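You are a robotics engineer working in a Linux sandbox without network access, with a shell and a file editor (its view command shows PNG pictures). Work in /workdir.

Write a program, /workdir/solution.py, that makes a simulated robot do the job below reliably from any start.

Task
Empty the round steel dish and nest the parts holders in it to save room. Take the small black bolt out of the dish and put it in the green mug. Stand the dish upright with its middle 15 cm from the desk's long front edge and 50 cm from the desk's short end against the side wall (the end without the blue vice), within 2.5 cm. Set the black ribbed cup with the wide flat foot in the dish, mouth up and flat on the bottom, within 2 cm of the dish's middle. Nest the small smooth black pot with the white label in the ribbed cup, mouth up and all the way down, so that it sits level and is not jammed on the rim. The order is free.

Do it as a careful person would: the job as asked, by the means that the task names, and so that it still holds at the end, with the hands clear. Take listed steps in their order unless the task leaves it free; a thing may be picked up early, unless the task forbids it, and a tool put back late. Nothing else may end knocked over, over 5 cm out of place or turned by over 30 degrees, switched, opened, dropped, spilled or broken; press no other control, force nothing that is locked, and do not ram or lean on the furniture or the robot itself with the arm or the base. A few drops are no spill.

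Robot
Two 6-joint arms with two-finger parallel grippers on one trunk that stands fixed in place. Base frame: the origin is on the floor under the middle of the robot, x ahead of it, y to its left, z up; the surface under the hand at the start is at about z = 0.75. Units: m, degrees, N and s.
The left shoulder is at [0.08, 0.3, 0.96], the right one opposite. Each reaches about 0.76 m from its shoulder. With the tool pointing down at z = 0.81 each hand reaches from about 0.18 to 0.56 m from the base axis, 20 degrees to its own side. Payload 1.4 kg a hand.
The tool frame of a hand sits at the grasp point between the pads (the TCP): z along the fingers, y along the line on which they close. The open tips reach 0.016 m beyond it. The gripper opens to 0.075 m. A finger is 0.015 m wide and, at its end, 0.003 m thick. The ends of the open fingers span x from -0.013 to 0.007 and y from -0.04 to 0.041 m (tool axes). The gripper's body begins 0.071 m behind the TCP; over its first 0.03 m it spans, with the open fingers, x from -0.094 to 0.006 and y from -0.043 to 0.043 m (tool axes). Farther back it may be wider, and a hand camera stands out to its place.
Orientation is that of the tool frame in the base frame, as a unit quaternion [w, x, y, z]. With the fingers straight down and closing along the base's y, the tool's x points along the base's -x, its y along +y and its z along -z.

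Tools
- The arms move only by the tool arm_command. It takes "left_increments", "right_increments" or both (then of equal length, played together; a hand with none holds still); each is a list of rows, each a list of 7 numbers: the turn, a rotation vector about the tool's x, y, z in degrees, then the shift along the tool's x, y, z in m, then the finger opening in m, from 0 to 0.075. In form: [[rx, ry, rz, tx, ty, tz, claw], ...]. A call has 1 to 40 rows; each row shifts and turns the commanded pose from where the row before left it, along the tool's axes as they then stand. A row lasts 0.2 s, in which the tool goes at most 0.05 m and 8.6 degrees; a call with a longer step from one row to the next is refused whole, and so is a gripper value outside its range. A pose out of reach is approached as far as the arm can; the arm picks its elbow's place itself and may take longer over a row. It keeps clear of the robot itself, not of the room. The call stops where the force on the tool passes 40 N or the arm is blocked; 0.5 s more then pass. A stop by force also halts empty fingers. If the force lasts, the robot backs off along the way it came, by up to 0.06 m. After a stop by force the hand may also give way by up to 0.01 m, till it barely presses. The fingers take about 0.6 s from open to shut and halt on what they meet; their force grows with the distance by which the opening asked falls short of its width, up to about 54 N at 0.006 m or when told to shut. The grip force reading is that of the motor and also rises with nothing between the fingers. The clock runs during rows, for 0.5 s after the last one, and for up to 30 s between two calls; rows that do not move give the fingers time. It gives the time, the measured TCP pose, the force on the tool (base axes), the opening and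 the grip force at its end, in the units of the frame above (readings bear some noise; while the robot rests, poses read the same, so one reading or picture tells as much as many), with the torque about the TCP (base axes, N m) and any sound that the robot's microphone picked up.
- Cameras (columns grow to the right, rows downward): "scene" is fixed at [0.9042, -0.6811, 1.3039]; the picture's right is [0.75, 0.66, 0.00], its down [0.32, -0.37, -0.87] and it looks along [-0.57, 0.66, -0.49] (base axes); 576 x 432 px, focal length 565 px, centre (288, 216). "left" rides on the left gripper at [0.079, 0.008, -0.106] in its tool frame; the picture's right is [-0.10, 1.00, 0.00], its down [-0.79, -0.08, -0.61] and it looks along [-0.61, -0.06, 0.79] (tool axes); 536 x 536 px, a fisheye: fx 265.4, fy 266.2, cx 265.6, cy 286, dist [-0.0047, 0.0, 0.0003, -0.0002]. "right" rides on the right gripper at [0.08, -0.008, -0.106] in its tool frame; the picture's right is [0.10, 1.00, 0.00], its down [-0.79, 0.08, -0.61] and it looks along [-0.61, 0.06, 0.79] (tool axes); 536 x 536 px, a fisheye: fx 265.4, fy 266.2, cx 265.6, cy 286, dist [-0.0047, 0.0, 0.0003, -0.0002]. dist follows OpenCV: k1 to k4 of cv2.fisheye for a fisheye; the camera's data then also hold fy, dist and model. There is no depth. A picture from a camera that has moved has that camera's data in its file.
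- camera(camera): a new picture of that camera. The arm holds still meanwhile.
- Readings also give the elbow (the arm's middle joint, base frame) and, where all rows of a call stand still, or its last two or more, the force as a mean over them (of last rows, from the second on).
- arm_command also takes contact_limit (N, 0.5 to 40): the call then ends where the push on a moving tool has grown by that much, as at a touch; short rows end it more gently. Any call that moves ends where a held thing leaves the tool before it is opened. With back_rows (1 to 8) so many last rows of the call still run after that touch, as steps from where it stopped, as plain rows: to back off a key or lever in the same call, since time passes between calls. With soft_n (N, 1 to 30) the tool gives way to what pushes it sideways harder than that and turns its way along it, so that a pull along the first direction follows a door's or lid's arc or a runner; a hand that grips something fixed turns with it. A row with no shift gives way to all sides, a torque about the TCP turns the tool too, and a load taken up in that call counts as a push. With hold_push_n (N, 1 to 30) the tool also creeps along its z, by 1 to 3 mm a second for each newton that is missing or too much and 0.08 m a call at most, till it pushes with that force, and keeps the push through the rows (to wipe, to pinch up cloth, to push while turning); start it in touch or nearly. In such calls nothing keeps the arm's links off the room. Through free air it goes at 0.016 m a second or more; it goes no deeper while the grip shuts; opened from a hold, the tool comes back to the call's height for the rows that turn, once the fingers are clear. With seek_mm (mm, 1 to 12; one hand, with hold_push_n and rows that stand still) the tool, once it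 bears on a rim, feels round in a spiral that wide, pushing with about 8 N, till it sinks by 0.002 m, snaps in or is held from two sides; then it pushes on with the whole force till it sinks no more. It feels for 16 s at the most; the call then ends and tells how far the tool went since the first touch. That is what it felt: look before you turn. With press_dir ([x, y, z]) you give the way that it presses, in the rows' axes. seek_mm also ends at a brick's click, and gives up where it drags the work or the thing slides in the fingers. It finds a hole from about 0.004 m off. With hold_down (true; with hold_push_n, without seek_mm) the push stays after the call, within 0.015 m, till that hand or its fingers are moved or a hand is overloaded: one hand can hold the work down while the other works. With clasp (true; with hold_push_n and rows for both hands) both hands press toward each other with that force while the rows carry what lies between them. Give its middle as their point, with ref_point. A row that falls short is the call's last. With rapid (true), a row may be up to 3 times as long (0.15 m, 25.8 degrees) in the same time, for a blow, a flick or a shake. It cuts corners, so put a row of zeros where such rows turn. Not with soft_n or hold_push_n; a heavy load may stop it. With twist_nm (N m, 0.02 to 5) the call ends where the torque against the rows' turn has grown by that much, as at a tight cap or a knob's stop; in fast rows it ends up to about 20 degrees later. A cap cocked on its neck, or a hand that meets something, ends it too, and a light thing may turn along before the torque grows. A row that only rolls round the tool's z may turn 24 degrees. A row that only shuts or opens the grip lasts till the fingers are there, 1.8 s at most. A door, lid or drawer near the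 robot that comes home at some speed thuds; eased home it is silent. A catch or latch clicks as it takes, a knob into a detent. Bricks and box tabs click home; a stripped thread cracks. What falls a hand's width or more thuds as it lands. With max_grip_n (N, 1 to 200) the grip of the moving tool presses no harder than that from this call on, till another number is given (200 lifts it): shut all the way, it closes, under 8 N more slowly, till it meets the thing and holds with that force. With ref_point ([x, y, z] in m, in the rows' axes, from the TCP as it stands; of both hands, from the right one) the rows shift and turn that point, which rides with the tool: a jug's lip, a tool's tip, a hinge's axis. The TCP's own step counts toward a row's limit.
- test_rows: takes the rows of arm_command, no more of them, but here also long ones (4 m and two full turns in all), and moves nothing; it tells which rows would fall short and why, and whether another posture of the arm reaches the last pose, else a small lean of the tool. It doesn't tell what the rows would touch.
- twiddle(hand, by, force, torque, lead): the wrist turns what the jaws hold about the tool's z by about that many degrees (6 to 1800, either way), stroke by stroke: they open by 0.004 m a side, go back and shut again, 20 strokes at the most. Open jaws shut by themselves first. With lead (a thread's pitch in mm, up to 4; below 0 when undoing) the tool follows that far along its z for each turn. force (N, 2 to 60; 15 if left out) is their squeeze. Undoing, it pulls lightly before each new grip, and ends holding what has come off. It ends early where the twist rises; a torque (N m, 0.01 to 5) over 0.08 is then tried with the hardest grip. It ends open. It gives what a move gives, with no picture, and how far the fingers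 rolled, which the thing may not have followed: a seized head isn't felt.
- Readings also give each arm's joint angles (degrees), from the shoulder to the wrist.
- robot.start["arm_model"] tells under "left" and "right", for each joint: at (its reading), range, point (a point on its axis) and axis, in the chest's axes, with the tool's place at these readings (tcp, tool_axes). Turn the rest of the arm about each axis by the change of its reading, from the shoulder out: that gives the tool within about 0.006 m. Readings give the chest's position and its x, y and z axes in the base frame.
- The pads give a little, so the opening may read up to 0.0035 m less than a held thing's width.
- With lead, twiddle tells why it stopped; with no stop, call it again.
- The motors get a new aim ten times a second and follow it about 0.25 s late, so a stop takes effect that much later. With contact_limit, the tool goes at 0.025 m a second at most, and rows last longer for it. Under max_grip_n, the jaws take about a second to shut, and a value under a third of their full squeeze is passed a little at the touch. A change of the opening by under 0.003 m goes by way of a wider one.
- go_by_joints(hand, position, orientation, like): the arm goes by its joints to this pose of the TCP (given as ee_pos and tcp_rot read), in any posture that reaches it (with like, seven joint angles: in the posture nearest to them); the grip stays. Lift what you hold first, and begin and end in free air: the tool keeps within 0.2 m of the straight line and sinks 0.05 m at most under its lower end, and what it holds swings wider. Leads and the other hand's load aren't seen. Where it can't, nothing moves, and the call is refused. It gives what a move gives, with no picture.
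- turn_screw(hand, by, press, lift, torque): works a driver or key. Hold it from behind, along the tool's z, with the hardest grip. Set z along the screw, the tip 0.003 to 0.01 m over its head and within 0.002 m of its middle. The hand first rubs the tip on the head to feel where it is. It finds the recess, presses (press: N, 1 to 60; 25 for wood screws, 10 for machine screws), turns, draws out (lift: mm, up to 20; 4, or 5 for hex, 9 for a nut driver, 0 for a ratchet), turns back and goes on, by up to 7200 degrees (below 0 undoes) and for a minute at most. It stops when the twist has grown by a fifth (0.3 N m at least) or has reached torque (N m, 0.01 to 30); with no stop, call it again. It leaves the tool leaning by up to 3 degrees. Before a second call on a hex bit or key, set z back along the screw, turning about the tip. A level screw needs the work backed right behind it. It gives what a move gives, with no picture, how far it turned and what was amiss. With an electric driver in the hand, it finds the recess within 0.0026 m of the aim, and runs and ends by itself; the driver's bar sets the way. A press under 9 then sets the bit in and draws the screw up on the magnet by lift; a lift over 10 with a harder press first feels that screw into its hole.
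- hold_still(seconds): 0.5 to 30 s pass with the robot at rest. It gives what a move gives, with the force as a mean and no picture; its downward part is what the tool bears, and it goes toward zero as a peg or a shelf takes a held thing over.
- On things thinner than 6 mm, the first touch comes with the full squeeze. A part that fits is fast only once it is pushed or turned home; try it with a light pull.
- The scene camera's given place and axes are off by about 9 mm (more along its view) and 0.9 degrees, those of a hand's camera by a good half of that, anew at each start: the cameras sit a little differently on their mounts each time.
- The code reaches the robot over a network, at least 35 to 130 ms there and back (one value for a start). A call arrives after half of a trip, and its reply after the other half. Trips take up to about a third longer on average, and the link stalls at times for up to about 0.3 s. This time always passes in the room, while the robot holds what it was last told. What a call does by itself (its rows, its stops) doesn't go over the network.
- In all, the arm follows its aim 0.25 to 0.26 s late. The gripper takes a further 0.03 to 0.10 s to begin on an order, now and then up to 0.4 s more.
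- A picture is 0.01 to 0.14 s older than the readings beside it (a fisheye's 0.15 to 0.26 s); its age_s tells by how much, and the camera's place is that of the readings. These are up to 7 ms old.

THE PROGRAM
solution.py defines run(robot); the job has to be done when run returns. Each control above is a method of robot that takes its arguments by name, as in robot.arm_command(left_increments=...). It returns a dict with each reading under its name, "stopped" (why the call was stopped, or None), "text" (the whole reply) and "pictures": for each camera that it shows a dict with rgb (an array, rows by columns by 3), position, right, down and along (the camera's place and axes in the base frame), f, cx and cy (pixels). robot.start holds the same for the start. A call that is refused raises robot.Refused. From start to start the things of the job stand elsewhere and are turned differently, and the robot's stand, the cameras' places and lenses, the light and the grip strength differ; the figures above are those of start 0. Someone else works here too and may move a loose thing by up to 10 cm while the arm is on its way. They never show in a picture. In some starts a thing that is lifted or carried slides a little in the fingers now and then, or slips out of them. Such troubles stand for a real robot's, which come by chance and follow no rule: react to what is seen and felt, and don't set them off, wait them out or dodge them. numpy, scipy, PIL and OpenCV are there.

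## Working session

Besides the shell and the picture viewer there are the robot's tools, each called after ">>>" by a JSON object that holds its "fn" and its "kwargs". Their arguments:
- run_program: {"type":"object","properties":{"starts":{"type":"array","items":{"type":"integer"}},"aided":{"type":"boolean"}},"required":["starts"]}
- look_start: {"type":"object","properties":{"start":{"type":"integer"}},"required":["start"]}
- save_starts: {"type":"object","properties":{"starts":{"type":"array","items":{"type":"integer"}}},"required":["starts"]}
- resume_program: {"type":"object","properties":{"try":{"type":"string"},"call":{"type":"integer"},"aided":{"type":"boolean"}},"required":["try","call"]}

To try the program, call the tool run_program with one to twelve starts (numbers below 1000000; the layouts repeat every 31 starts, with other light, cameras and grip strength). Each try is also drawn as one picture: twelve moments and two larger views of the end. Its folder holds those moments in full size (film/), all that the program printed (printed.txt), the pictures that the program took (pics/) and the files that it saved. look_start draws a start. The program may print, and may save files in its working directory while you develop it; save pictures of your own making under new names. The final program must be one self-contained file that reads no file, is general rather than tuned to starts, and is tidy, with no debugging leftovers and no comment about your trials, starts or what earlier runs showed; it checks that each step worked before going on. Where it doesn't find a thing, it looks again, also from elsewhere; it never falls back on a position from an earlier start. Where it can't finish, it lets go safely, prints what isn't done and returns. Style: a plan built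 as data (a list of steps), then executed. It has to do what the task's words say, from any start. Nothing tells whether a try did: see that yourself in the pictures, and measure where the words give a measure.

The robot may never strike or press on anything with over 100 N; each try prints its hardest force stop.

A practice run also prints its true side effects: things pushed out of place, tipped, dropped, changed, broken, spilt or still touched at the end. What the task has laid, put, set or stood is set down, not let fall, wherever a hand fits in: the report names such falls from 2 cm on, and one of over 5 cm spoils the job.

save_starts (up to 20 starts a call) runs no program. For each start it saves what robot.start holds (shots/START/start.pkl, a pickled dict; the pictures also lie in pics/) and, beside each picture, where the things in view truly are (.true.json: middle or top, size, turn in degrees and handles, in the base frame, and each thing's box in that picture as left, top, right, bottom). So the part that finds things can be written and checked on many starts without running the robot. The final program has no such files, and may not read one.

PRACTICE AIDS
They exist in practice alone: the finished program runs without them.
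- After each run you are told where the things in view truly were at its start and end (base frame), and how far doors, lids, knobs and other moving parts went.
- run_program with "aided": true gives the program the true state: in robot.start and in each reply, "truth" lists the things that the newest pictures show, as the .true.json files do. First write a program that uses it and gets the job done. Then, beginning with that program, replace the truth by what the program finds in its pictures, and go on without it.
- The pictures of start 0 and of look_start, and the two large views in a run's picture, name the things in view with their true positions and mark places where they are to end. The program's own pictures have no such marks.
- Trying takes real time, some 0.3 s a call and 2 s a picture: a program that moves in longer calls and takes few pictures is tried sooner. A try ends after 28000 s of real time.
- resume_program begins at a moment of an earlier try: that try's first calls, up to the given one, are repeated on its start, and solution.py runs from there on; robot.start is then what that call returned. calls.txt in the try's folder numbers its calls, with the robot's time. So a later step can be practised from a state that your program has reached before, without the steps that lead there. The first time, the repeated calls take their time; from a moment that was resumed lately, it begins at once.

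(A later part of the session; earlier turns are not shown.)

```bash
cd /workdir && cat dev/vis.py dev/manh.py dev/tips.py dev/shape.py dev/show.py; tail -60 solution.py
```

```text
import numpy as np, cv2
from scipy.optimize import least_squares
from scipy.spatial.transform import Rotation

DESK = 0.75
UP = np.array([0.0, 0.0, 1.0])

def turn(vector):
    return Rotation.from_rotvec(vector).as_matrix()

def sample(image, uv):
    uv = uv.astype(np.float32)
    flat = uv.reshape(uv.shape[0], -1, 2)
    out = cv2.remap(image, flat[..., 0], flat[..., 1], cv2.INTER_LINEAR)
    return out.reshape(uv.shape[:-1] + image.shape[2:])

def finger_hulls(opening):
    hulls = []
    for s in (-1, 1):
        y = opening / 2
        levels = [(0.016, -0.007, 0.003), (-0.012, -0.031, 0.012), (-0.040, -0.060, 0.028), (-0.055, -0.094, 0.036), (-0.070, -0.094, 0.036)]
        for a, b in zip(levels, levels[1:]):
            hulls.append(np.array([[x, s * (y + t), z] for z, far, thick in (a, b) for x in (0.007, far) for t in (0, thick)]))
    hulls.append(np.array([[x, y, z] for x in (0.007, -0.094) for y in (-0.05, 0.05) for z in (-0.056, -0.095)]))
    hulls.append(np.array([[x, y, z] for x in (-0.012, -0.075) for y in (-0.033, 0.033) for z in (-0.09, -0.2)]))
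    return hulls

class View:
    def __init__(self, picture, place, axes, hand=None):
        self.picture, self.place, self.axes = picture, place, axes
        self.rgb = picture["rgb"].astype(np.float32)
        self.grey = cv2.GaussianBlur(self.rgb.mean(2), (0, 0), 0.6)
        rows, cols = self.grey.shape
        mask = np.zeros((rows, cols), np.uint8)
        mask[3:-3, 3:-3] = 1
        if hand is not None:
            tcp, tool, opening = hand
            v, u = np.mgrid[:rows, :cols]
            mask[np.hypot(u - picture["cx"], v - picture["cy"]) > 1.07 * picture["f"]] = 0
            for hull in finger_hulls(opening):
                dense = np.vstack([hull * t + b * (1 - t) for b in hull for t in (0, 0.5)])
                outline = cv2.convexHull(self.project(tcp + dense @ tool.T).round().astype(np.int32))
                cv2.fillConvexPoly(mask, outline, 0)
            mask = cv2.erode(mask, np.ones((5, 5), np.uint8))
        self.mask = mask.astype(np.float32)

    def project(self, points):
        p = self.picture
        q = (points - self.place) @ self.axes
        if p.get("model") != "fisheye":
            return np.array([p["cx"], p["cy"]]) + p["f"] * q[..., :2] / np.maximum(q[..., 2:], 1e-3)
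        r = np.hypot(q[..., 0], q[..., 1]) + 1e-12
        angle = np.arctan2(r, q[..., 2])
        a2, k = angle * angle, p["dist"]
        scale = angle * (1 + a2 * (k[0] + a2 * (k[1] + a2 * (k[2] + a2 * k[3])))) / r
        return np.stack([p["cx"] + p["f"] * scale * q[..., 0], p["cy"] + p["fy"] * scale * q[..., 1]], -1)

def rings_seen(view, rings, foot, axes=np.eye(3), count=72):
    """Points of a round thing's edges (offsets from its foot), their outward normals in the picture, and the ring of each."""
    a = np.arange(count) * 2 * np.pi / count
    radial = np.c_[np.cos(a), np.sin(a), 0 * a]
    eye = (view.place - foot) @ axes
    points, which = [], []
    def radius_at(p, z):
        return np.linalg.norm((eye + (p - eye) * (z - eye[2]) / (p[:, 2:] - eye[2]))[:, :2], axis=1)
    for i, (r, z, rule, _) in enumerate(rings):
        p = radial * r + UP * z
        keep = np.ones(count, bool)
        if rule == "outline":
            for j, other in enumerate(rings):
                if j != i:
                    keep &= radius_at(p, other[1]) > other[0]
        elif rule == "inside":
            keep = radius_at(p, rings[0][1]) < rings[0][0] - 0.003
        points.append(p[keep])
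        which += [i] * keep.sum()
    p, which = np.vstack(points), np.array(which, int)
    along = np.cross(UP, p) @ axes.T
    p = p @ axes.T
    uv = view.project(foot + p)
    t = view.project(foot + p + 0.01 * along) - uv
    normal = np.c_[-t[:, 1], t[:, 0]] / np.linalg.norm(t, axis=1, keepdims=True)
    ok = sample(view.mask, uv) > 0.99
    return p[ok], uv[ok], normal[ok], which[ok]

def edges_near(image, uv, normal, sign, reach):
    steps = np.arange(-reach - 1, reach + 1.01, 0.5)
    line = sample(image, uv[:, None] + steps[:, None] * normal[:, None])
    slope = line[:, 2:] - line[:, :-2]
    slope = np.where(sign[:, None] == 0, abs(slope), sign[:, None] * slope)
    steps = steps[1:-1]
    k = (slope * np.exp(-0.5 * (steps / reach) ** 2))[:, 1:-1].argmax(1) + 1
    a, b, c = (slope[np.arange(len(k)), k + d] for d in (-1, 0, 1))
    shift = steps[k] + 0.25 * np.clip((a - c) / np.minimum(a - 2 * b + c, -1e-6), -2, 2)
    return shift, np.maximum(b, 0)

def fit_round(view, rings, foot, image, floor, reaches=(8, 5, 3, 2, 2), z_sd=0.01):
    start = foot = np.array(foot, float)
    for reach in reaches:
        p, uv, normal, which = rings_seen(view, rings, foot)
        shift, strength = edges_near(image, uv, normal, np.array([rings[i][3] for i in which]), reach)
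        weight = strength ** 2 / (strength ** 2 + floor ** 2)
        jac = np.stack([((view.project(foot + p + 1e-4 * e) - uv) * normal).sum(1) / 1e-4 for e in np.eye(3)], 1)
        step = np.zeros(3)
        for scale in (reach, reach / 2, reach / 4, reach / 4):
            w = weight / (1 + ((shift - jac @ step) / scale) ** 2) ** 2 / 4
            prior = np.diag([1e2, 1e2, z_sd ** -2])
            step = np.linalg.solve(jac.T * w @ jac + prior, jac.T * w @ shift + prior @ (start - foot))
        foot = foot + step
    left = shift - jac @ step
    return foot, (p, uv + shift[:, None] * normal, normal, which, weight, left)
import sys,pickle,numpy as np,cv2
from scipy.spatial.transform import Rotation as Ro
from scipy.optimize import least_squares
sys.path.insert(0,'dev')
from pnp import proj
np.set_printoptions(precision=1,suppress=True,linewidth=200)
F=280;N=1100
def segs(p):
    g=cv2.cvtColor(p['rgb'],cv2.COLOR_RGB2GRAY).astype(np.float32)
    g=255*(g/255)**0.7
    u,v=np.meshgrid(np.arange(N)-N/2+.01,np.arange(N)-N/2+.01)
    uv=proj(np.dstack([u,v,0*u+F]),np.zeros(3),np.eye(3),p).astype(np.float32)
    im=cv2.remap(g,uv[...,0],uv[...,1],cv2.INTER_CUBIC).clip(0,255).astype(np.uint8)
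    L=cv2.createLineSegmentDetector(cv2.LSD_REFINE_STD,0.7,0.6,1.0).detect(im)[0][:,0]
    a=np.c_[L[:,:2]-N/2,np.full(len(L),F)];b=np.c_[L[:,2:]-N/2,np.full(len(L),F)]
    a/=np.linalg.norm(a,axis=1)[:,None];b/=np.linalg.norm(b,axis=1)[:,None]
    n=np.cross(a,b);l=np.linalg.norm(n,axis=1);m=proj(a+b,np.zeros(3),np.eye(3),p)
    hand=(m[:,1]>235)&(abs(m[:,0]-266)<np.minimum(190,85+(m[:,1]-235)*0.9))
    k=(l>0.05)&~hand&(np.hypot(m[:,0]-268,m[:,1]-280)<280)&(m.min(1)>4)&(m.max(1)<531)
    return n[k]/l[k,None],l[k],L[k],im
def manh(p,yaw=0,draw=None):
    n,l,L,im=segs(p); R0=Ro.from_matrix(np.stack([p['right'],p['down'],p['along']],1)).as_matrix()
    A=Ro.from_euler('z',yaw,degrees=True).as_matrix(); nw=n@R0.T
    sig=0.0012/l+0.002
    def res(x): return np.abs(Ro.from_rotvec(x).apply(nw)@A).min(1)/sig
    best=None
    G=np.random.RandomState(0).randn(400,3)*0.045
    sc=[(np.sqrt(l)*np.exp(-0.5*(res(x)*sig/(sig+0.01))**2)).sum() for x in G]
    for i in np.argsort(sc)[-5:]:
        x=G[i]
        for f in(3,1): s=least_squares(res,x,loss='cauchy',f_scale=f); x=s.x
        if best is None or s.cost<best.cost: best=s
    J=best.jac; sd=np.degrees(np.sqrt(np.diag(np.linalg.inv(J.T@J))))
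    if draw:
        im=cv2.cvtColor(im,cv2.COLOR_GRAY2BGR); ax=np.abs(Ro.from_rotvec(best.x).apply(nw)@A).argmin(1)
        for q,k,r in zip(L.astype(int),ax,best.fun): cv2.line(im,q[:2],q[2:],[(0,0,255),(0,255,0),(255,0,0)][k] if r<2 else (0,255,255),2)
        cv2.imwrite(draw,im)
    return best.x,sd,(best.fun<2).sum()
if __name__=='__main__':
  for f in sys.argv[1:]:
    st,log=pickle.load(open(f,'rb')); print(f)
    for i,(c,tag,r) in enumerate(log):
        p=r['pictures'][c]; x,sd,n=manh(p,draw='dev/m1.png' if i==3 else None)
        q=r[c+'_tcp_rot']; Rt=Ro.from_quat(q[1:]+q[:1]).as_matrix()
        print(c[0],str(np.array(r[c+'_joint angles'])[[0,1,3,4,5,6]].round(0)).ljust(32),'rot',str(np.degrees(x)).ljust(17),'tool',str(np.degrees(Rt.T@x)).ljust(17),sd,n)
import sys,pickle,numpy as np,cv2
sys.path.insert(0,'dev')
from pnp import proj
from scipy.spatial.transform import Rotation as Ro
from scipy.optimize import least_squares
np.set_printoptions(precision=1,suppress=True,linewidth=200)
def tips(g):
    out=[]
    for x0,x1,dx in((150,250,0.25),(290,380,-0.25)):
        c=cv2.resize(g[215:320,x0:x1],None,fx=4,fy=4,interpolation=cv2.INTER_CUBIC)
        lo,hi=np.percentile(c,3),np.percentile(c,75)
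        n,lab=cv2.connectedComponents((c<(lo+hi)/2).astype('u1'))
        k=np.bincount(lab[-1][lab[-1]>0]).argmax(); y,x=np.nonzero(lab==k); sc=-y+dx*x; m=sc>sc.max()-2
        out.append([x0+(x[m].mean()+.5)/4-.5,215+(y[m].mean()+.5)/4-.5])
    return np.array(out)
if __name__=='__main__':
  for h in('left','right'):
    A=[];ims=[]
    for s in range(40):
        d=pickle.load(open(f'shots/{s}/start.pkl','rb'));p=d['pictures'][h]
        q=d[h+'_tcp_rot'];Rt=Ro.from_quat(q[1:]+q[:1]).as_matrix();t=np.array(d[h+'_ee_pos'])
        C=Rt.T@(p['position']-t);R=Rt.T@np.stack([p['right'],p['down'],p['along']],1)
        g=p['rgb'].astype('f4').max(2); u=tips(g)
        r=least_squares(lambda x:(proj(np.array([[x[0],x[1]-.0385,x[2]],[x[0],x[1]+.0385,x[2]]]),C,R,p)-u).ravel(),[0,0,0.016])
        if abs(r.fun).max()<1.5: A.append(np.r_[r.x*1000,r.fun])
    A=np.array(A);print(h,len(A),np.median(A,0),A.mean(0),A.std(0)); 
import sys,pickle; sys.path.insert(0,'dev')
from vis import *
from manh import manh
from tips import tips
np.set_printoptions(precision=1,suppress=True,linewidth=200)
def pose(r,h):
    q=r[h+'_tcp_rot']; return np.array(r[h+'_ee_pos']),Rotation.from_quat(list(q[1:])+[q[0]]).as_matrix()
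def calib(logs,h):
    L=[r for c,t,r in logs if c==h and r[h+'_width']>0.07]
    g=np.max([r['pictures'][h]['rgb'].astype('f4').mean(2) for r in L],0); u=tips(g)
    r=L[0];p=r['pictures'][h];t,Rt=pose(r,h); A=Rotation.from_matrix(Rt.T@np.stack([p['right'],p['down'],p['along']],1)).as_matrix()
    v=View(p,None,A)
    def res(x): v.place=x; return (v.project(np.array([[.006,-.0385,.016],[.006,.0385,.016]]))-u).ravel()
    s=least_squares(res,Rt.T@(p['position']-t)); return s.x,A
def mk(r,h,cal,rot):
    t,Rt=pose(r,h); Rt=rot@Rt
    return View(r['pictures'][h],t+Rt@cal[0],Rt@cal[1],(t,Rt,r[h+'_width']))
def ring(c,r,z,n=72):
    a=np.arange(n)*2*np.pi/n; return np.c_[c[0]+r*np.cos(a),c[1]+r*np.sin(a),c[2]+z+0*a]
def crop(v,c,rings,half,size=400,g=0.55):
    u=v.project(np.array(c)+[0,0,rings[0][1]/2]); k=size/(2*half)
    M=np.array([[k,0,size/2-k*u[0]],[0,k,size/2-k*u[1]]])
    im=cv2.warpAffine((255*(v.rgb[:,:,::-1]/255)**g).astype('u1'),M,(size,size),flags=cv2.INTER_CUBIC)
    m=cv2.warpAffine(v.mask,M,(size,size)); im[m<.5]=im[m<.5]*0.7+np.array([0,0,70])
    for r,z in rings:
        for q in v.project(ring(c,r,z,48))@M[:,:2].T+M[:,2]: cv2.circle(im,(int(round(q[0])),int(round(q[1]))),1,(0,255,0),-1)
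    return im
if __name__=='__main__':
    st,log=pickle.load(open('runs/007_start1/log.pkl','rb'))
    cal={h:calib(log,h) for h in('left','right')}; print(cal['left'][0]*1000,cal['right'][0]*1000)
    err={'left':np.radians([0.8,0.6,-1.4]),'right':np.radians([-1.2,2.1,2.1])}
    ims=[]
    for i,c,rings,half in [(i,[.435,.286,.75],[(.0275,.035),(.0275,.01),(.022,0)],80) for i in(0,1,2,8)]+[(i,[.566,.252,.75],[(.031,.024),(.0355,.003)],80) for i in(4,5,6,7)]+[(i,[.51,-.08,.75],[(.074,.042),(.06,.012)],150) for i in(16,17)]+[(i,[.526,-.27,.75],[(.039,.095),(.039,0)],120) for i in(19,20)]:
        h,_,r=log[i]; t,Rt=pose(r,h); v=mk(r,h,cal[h],turn(Rt@err[h])); ims.append(crop(v,c,rings,half))
    cv2.imwrite('dev/m1.png',np.vstack([np.hstack(ims[i:i+4]) for i in range(0,12,4)]))
import sys,pickle,cv2,numpy as np
# show.py log cols gamma crop(x0,y0,x1,y1) zoom idx...
st,log=pickle.load(open(sys.argv[1],'rb')); cols=int(sys.argv[2]); g=float(sys.argv[3]); x0,y0,x1,y1=map(int,sys.argv[4].split(',')); z=float(sys.argv[5])
ims=[]
for i in map(int,sys.argv[6:]):
    im=log[i][2]['pictures'][log[i][0]]['rgb'][y0:y1,x0:x1,::-1]
    im=cv2.resize((255*(im/255.)**g).astype(np.uint8),None,fx=z,fy=z,interpolation=cv2.INTER_CUBIC); cv2.putText(im,str(i),(5,20),0,0.7,(0,255,255),2); ims.append(im)
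while len(ims)%cols: ims.append(ims[0]*0)
cv2.imwrite('dev/m1.png',np.vstack([np.hstack(ims[i:i+cols]) for i in range(0,len(ims),cols)]))
            goal_axes = axes_of(stance)
            goal = tip - goal_axes @ TIP
            spin = Rotation.from_matrix(axes.T @ self.true_axes(goal, goal_axes, -1)).as_rotvec()
            count = int(max(np.linalg.norm(goal - tcp) / step, np.degrees(np.linalg.norm(spin)) / 8)) + 1
            for _ in range(count):
                rows.append([float(v) for v in (*np.degrees(spin) / count, *(goal - tcp) @ axes / count, self.opening)])
                axes = axes @ turn(spin / count)
            tcp = goal
        return self.command(rows, **options)

    def settle(self, tip, stance, within=0.0015, tries=5, step=0.02):
        """Goes straight to a pose and takes up what the soft joints leave short."""
        for _ in range(tries):
            if not self.follow([(tip, stance)], step):
                raise Setback(f"the {self.side} arm was stopped: {self.reading['stopped']}")
            if np.linalg.norm(self.tip - tip) < within:
                break

    def grip(self, opening, rows=2, **options):
        self.opening = opening
        self.command([[0, 0, 0, 0, 0, 0, opening]] * rows, **options)

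    def snap(self):
        """A picture with the readings that belong to it."""
        picture = self.robot.camera(camera=self.side)["pictures"][self.side]
        return Shot(self, picture, *self.read_pose(), self.width)


Shot = namedtuple("Shot", "arm picture tcp axes opening")


def run(robot):
    for side in ('left','right'):
        a=Arm(robot,side); s=a.sign
        P=[(0.27,0.22,1.01,0),(0.33,0.12,1.01,-40),(0.27,0.26,1.01,0)] if side=='left' else [(0.33,-0.12,1.01,30),(0.33,-0.30,1.01,0),(0.27,-0.44,1.0,-50),(0.27,-0.28,1.01,0)]
        a.follow([(a.tip*[1,1,0]+[0,0,max(0.92,a.tip[2])],a.stance)])
        for x,y,z,yaw in P:
            t=np.array([x,y,z]); ok=a.follow([(t,(yaw,0,0))]); a.snap()
            if not ok or np.linalg.norm(a.tip-t)>0.012: print(side,t,(a.tip-t).round(3),a.strain(t,axes_of((yaw,0,0))),a.reading[side+'_joint angles'],a.reading['stopped'])


import pickle as _pickle, traceback as _tb
class _Logged:
    def __init__(s, robot):
        s._r, s.start, s.Refused, s.log, s.last = robot, robot.start, robot.Refused, [], robot.start
    def __getattr__(s, name):
        def call(**k):
            r = getattr(s._r, name)(**k)
            if name == 'camera': s.log.append((k['camera'], len(s.calls), {**s.last, **r}))
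            elif 'time' in r: s.last = r
            s.calls.append((name, k, {a: b for a, b in r.items() if a not in ('pictures', 'text')}))
            return r
        return call
_run = run
def run(robot):
    global LOG
    LOG = _Logged(robot); LOG.calls = []
    try: _run(LOG)
    finally:
        _pickle.dump((robot.start, LOG.log), open('log.pkl', 'wb')); _pickle.dump(LOG.calls, open('calls.pkl', 'wb'))
```

View /workdir/start0/pics/000_scene.png

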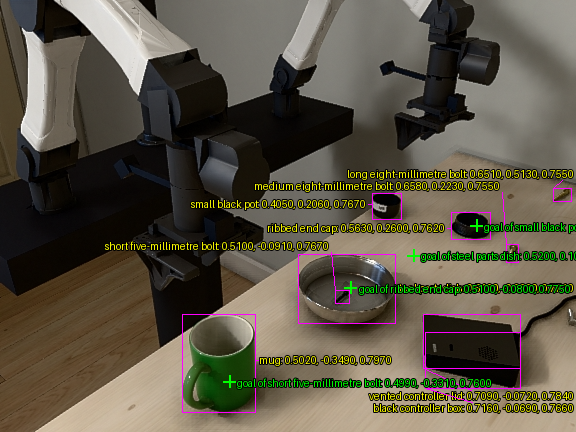

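```bash
cd /workdir && python3 dev/show.py runs/008_start3/log.pkl 4 0.7 0,0,536,536 0.9 0 1 2 3 4 5 6 && cp dev/m1.png dev/m2.png && python3 dev/show.py runs/008_start4/log.pkl 4 0.7 0,0,536,536 0.9 0 1 2 3 4 5 6; cat shots/0/pics/000_left.true.json | head -c 2500; ls runs/008_start3
```

```text
{"time_s": 0.0, "things": [{"name": "short five-millimetre bolt", "centre": [0.51, -0.091, 0.767], "size": [0.028, 0.009, 0.008], "yaw": -90.0, "tilt": 3, "foot_top_z": [0.762, 0.772], "box": [52, 324, 63, 330]}, {"name": "mug", "centre": [0.502, -0.349, 0.797], "size": [0.116, 0.078, 0.095], "yaw": -79.0, "tilt": 0, "foot_top_z": [0.75, 0.845], "handles": [[0.512, -0.401, 0.805]], "box": [-31, 309, 22, 377]}, {"name": "steel parts dish", "centre": [0.51, -0.08, 0.771], "size": [0.15, 0.146, 0.042], "yaw": -90.0, "tilt": 0, "foot_top_z": [0.75, 0.792], "box": [20, 294, 95, 371]}, {"name": "desk front strip", "top": [0.495, -0.55, 0.75], "size": [2.2, 0.24], "yaw": -90.0}, {"name": "ribbed end cap", "centre": [0.563, 0.26, 0.762], "size": [0.071, 0.071, 0.024], "yaw": 111.0, "tilt": 0, "foot_top_z": [0.75, 0.774], "box": [237, 304, 292, 351]}, {"name": "small black pot", "centre": [0.405, 0.206, 0.767], "size": [0.057, 0.055, 0.035], "yaw": -80.0, "tilt": 0, "foot_top_z": [0.75, 0.785], "box": [145, 199, 207, 264]}, {"name": "medium eight-millimetre bolt", "centre": [0.658, 0.223, 0.755], "size": [0.045, 0.015, 0.013], "yaw": -80.0, "tilt": 4, "foot_top_z": [0.748, 0.763], "box": [239, 363, 268, 375]}, {"name": "cross screwdriver", "centre": [0.665, -0.5, 0.765], "size": [0.204, 0.034, 0.031], "yaw": -82.0, "tilt": 0, "foot_top_z": [0.75, 0.781], "handles": [[0.657, -0.444, 0.765]], "box": [6, 360, 33, 382]}, {"name": "long eight-millimetre bolt", "centre": [0.651, 0.513, 0.755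], "size": [0.055, 0.015, 0.013], "yaw": -100.0, "tilt": 3, "foot_top_z": [0.747, 0.763], "box": [421, 334, 445, 345]}, {"name": "short eight-millimetre bolt", "centre": [0.716, 0.499, 0.755], "size": [0.035, 0.015, 0.013], "yaw": -60.0, "tilt": 5, "foot_top_z": [0.748, 0.763]}, {"name": "vented controller lid", "centre": [0.709, -0.072, 0.784], "size": [0.084, 0.122, 0.004], "yaw": -61.0, "tilt": 0, "foot_top_z": [0.782, 0.786], "box": [87, 378, 149, 420]}, {"name": "black controller box", "centre": [0.716, -0.069, 0.766], "size": [0.08, 0.118, 0.032], "yaw": -69.0, "tilt": 0, "foot_top_z": [0.75, 0.782], "box": [94, 370, 147, 415]}, {"name": "yellow bolt", "centre": [0.665, -0.64, 0.768], "size": [0.015, 0.013, 0.035], "yaw": -78.0, "tilt": 0, "foot_top_z": [0.75, 0.785], "box": [-5, 363, 5, 378]}, {"name": "yellow nut", "centre": [0.665, -0.64, 0.764], "size": [0.015, 0.013, 0.006], "yaw": -78.0, "tilt": 0, "foot_top_z": [0.76, 0.767], "box": [-2, 367, 2, 372]}]}calls.pkl
calls.txt
film
film.png
log.pkl
pics
printed.txt
solution.py
```

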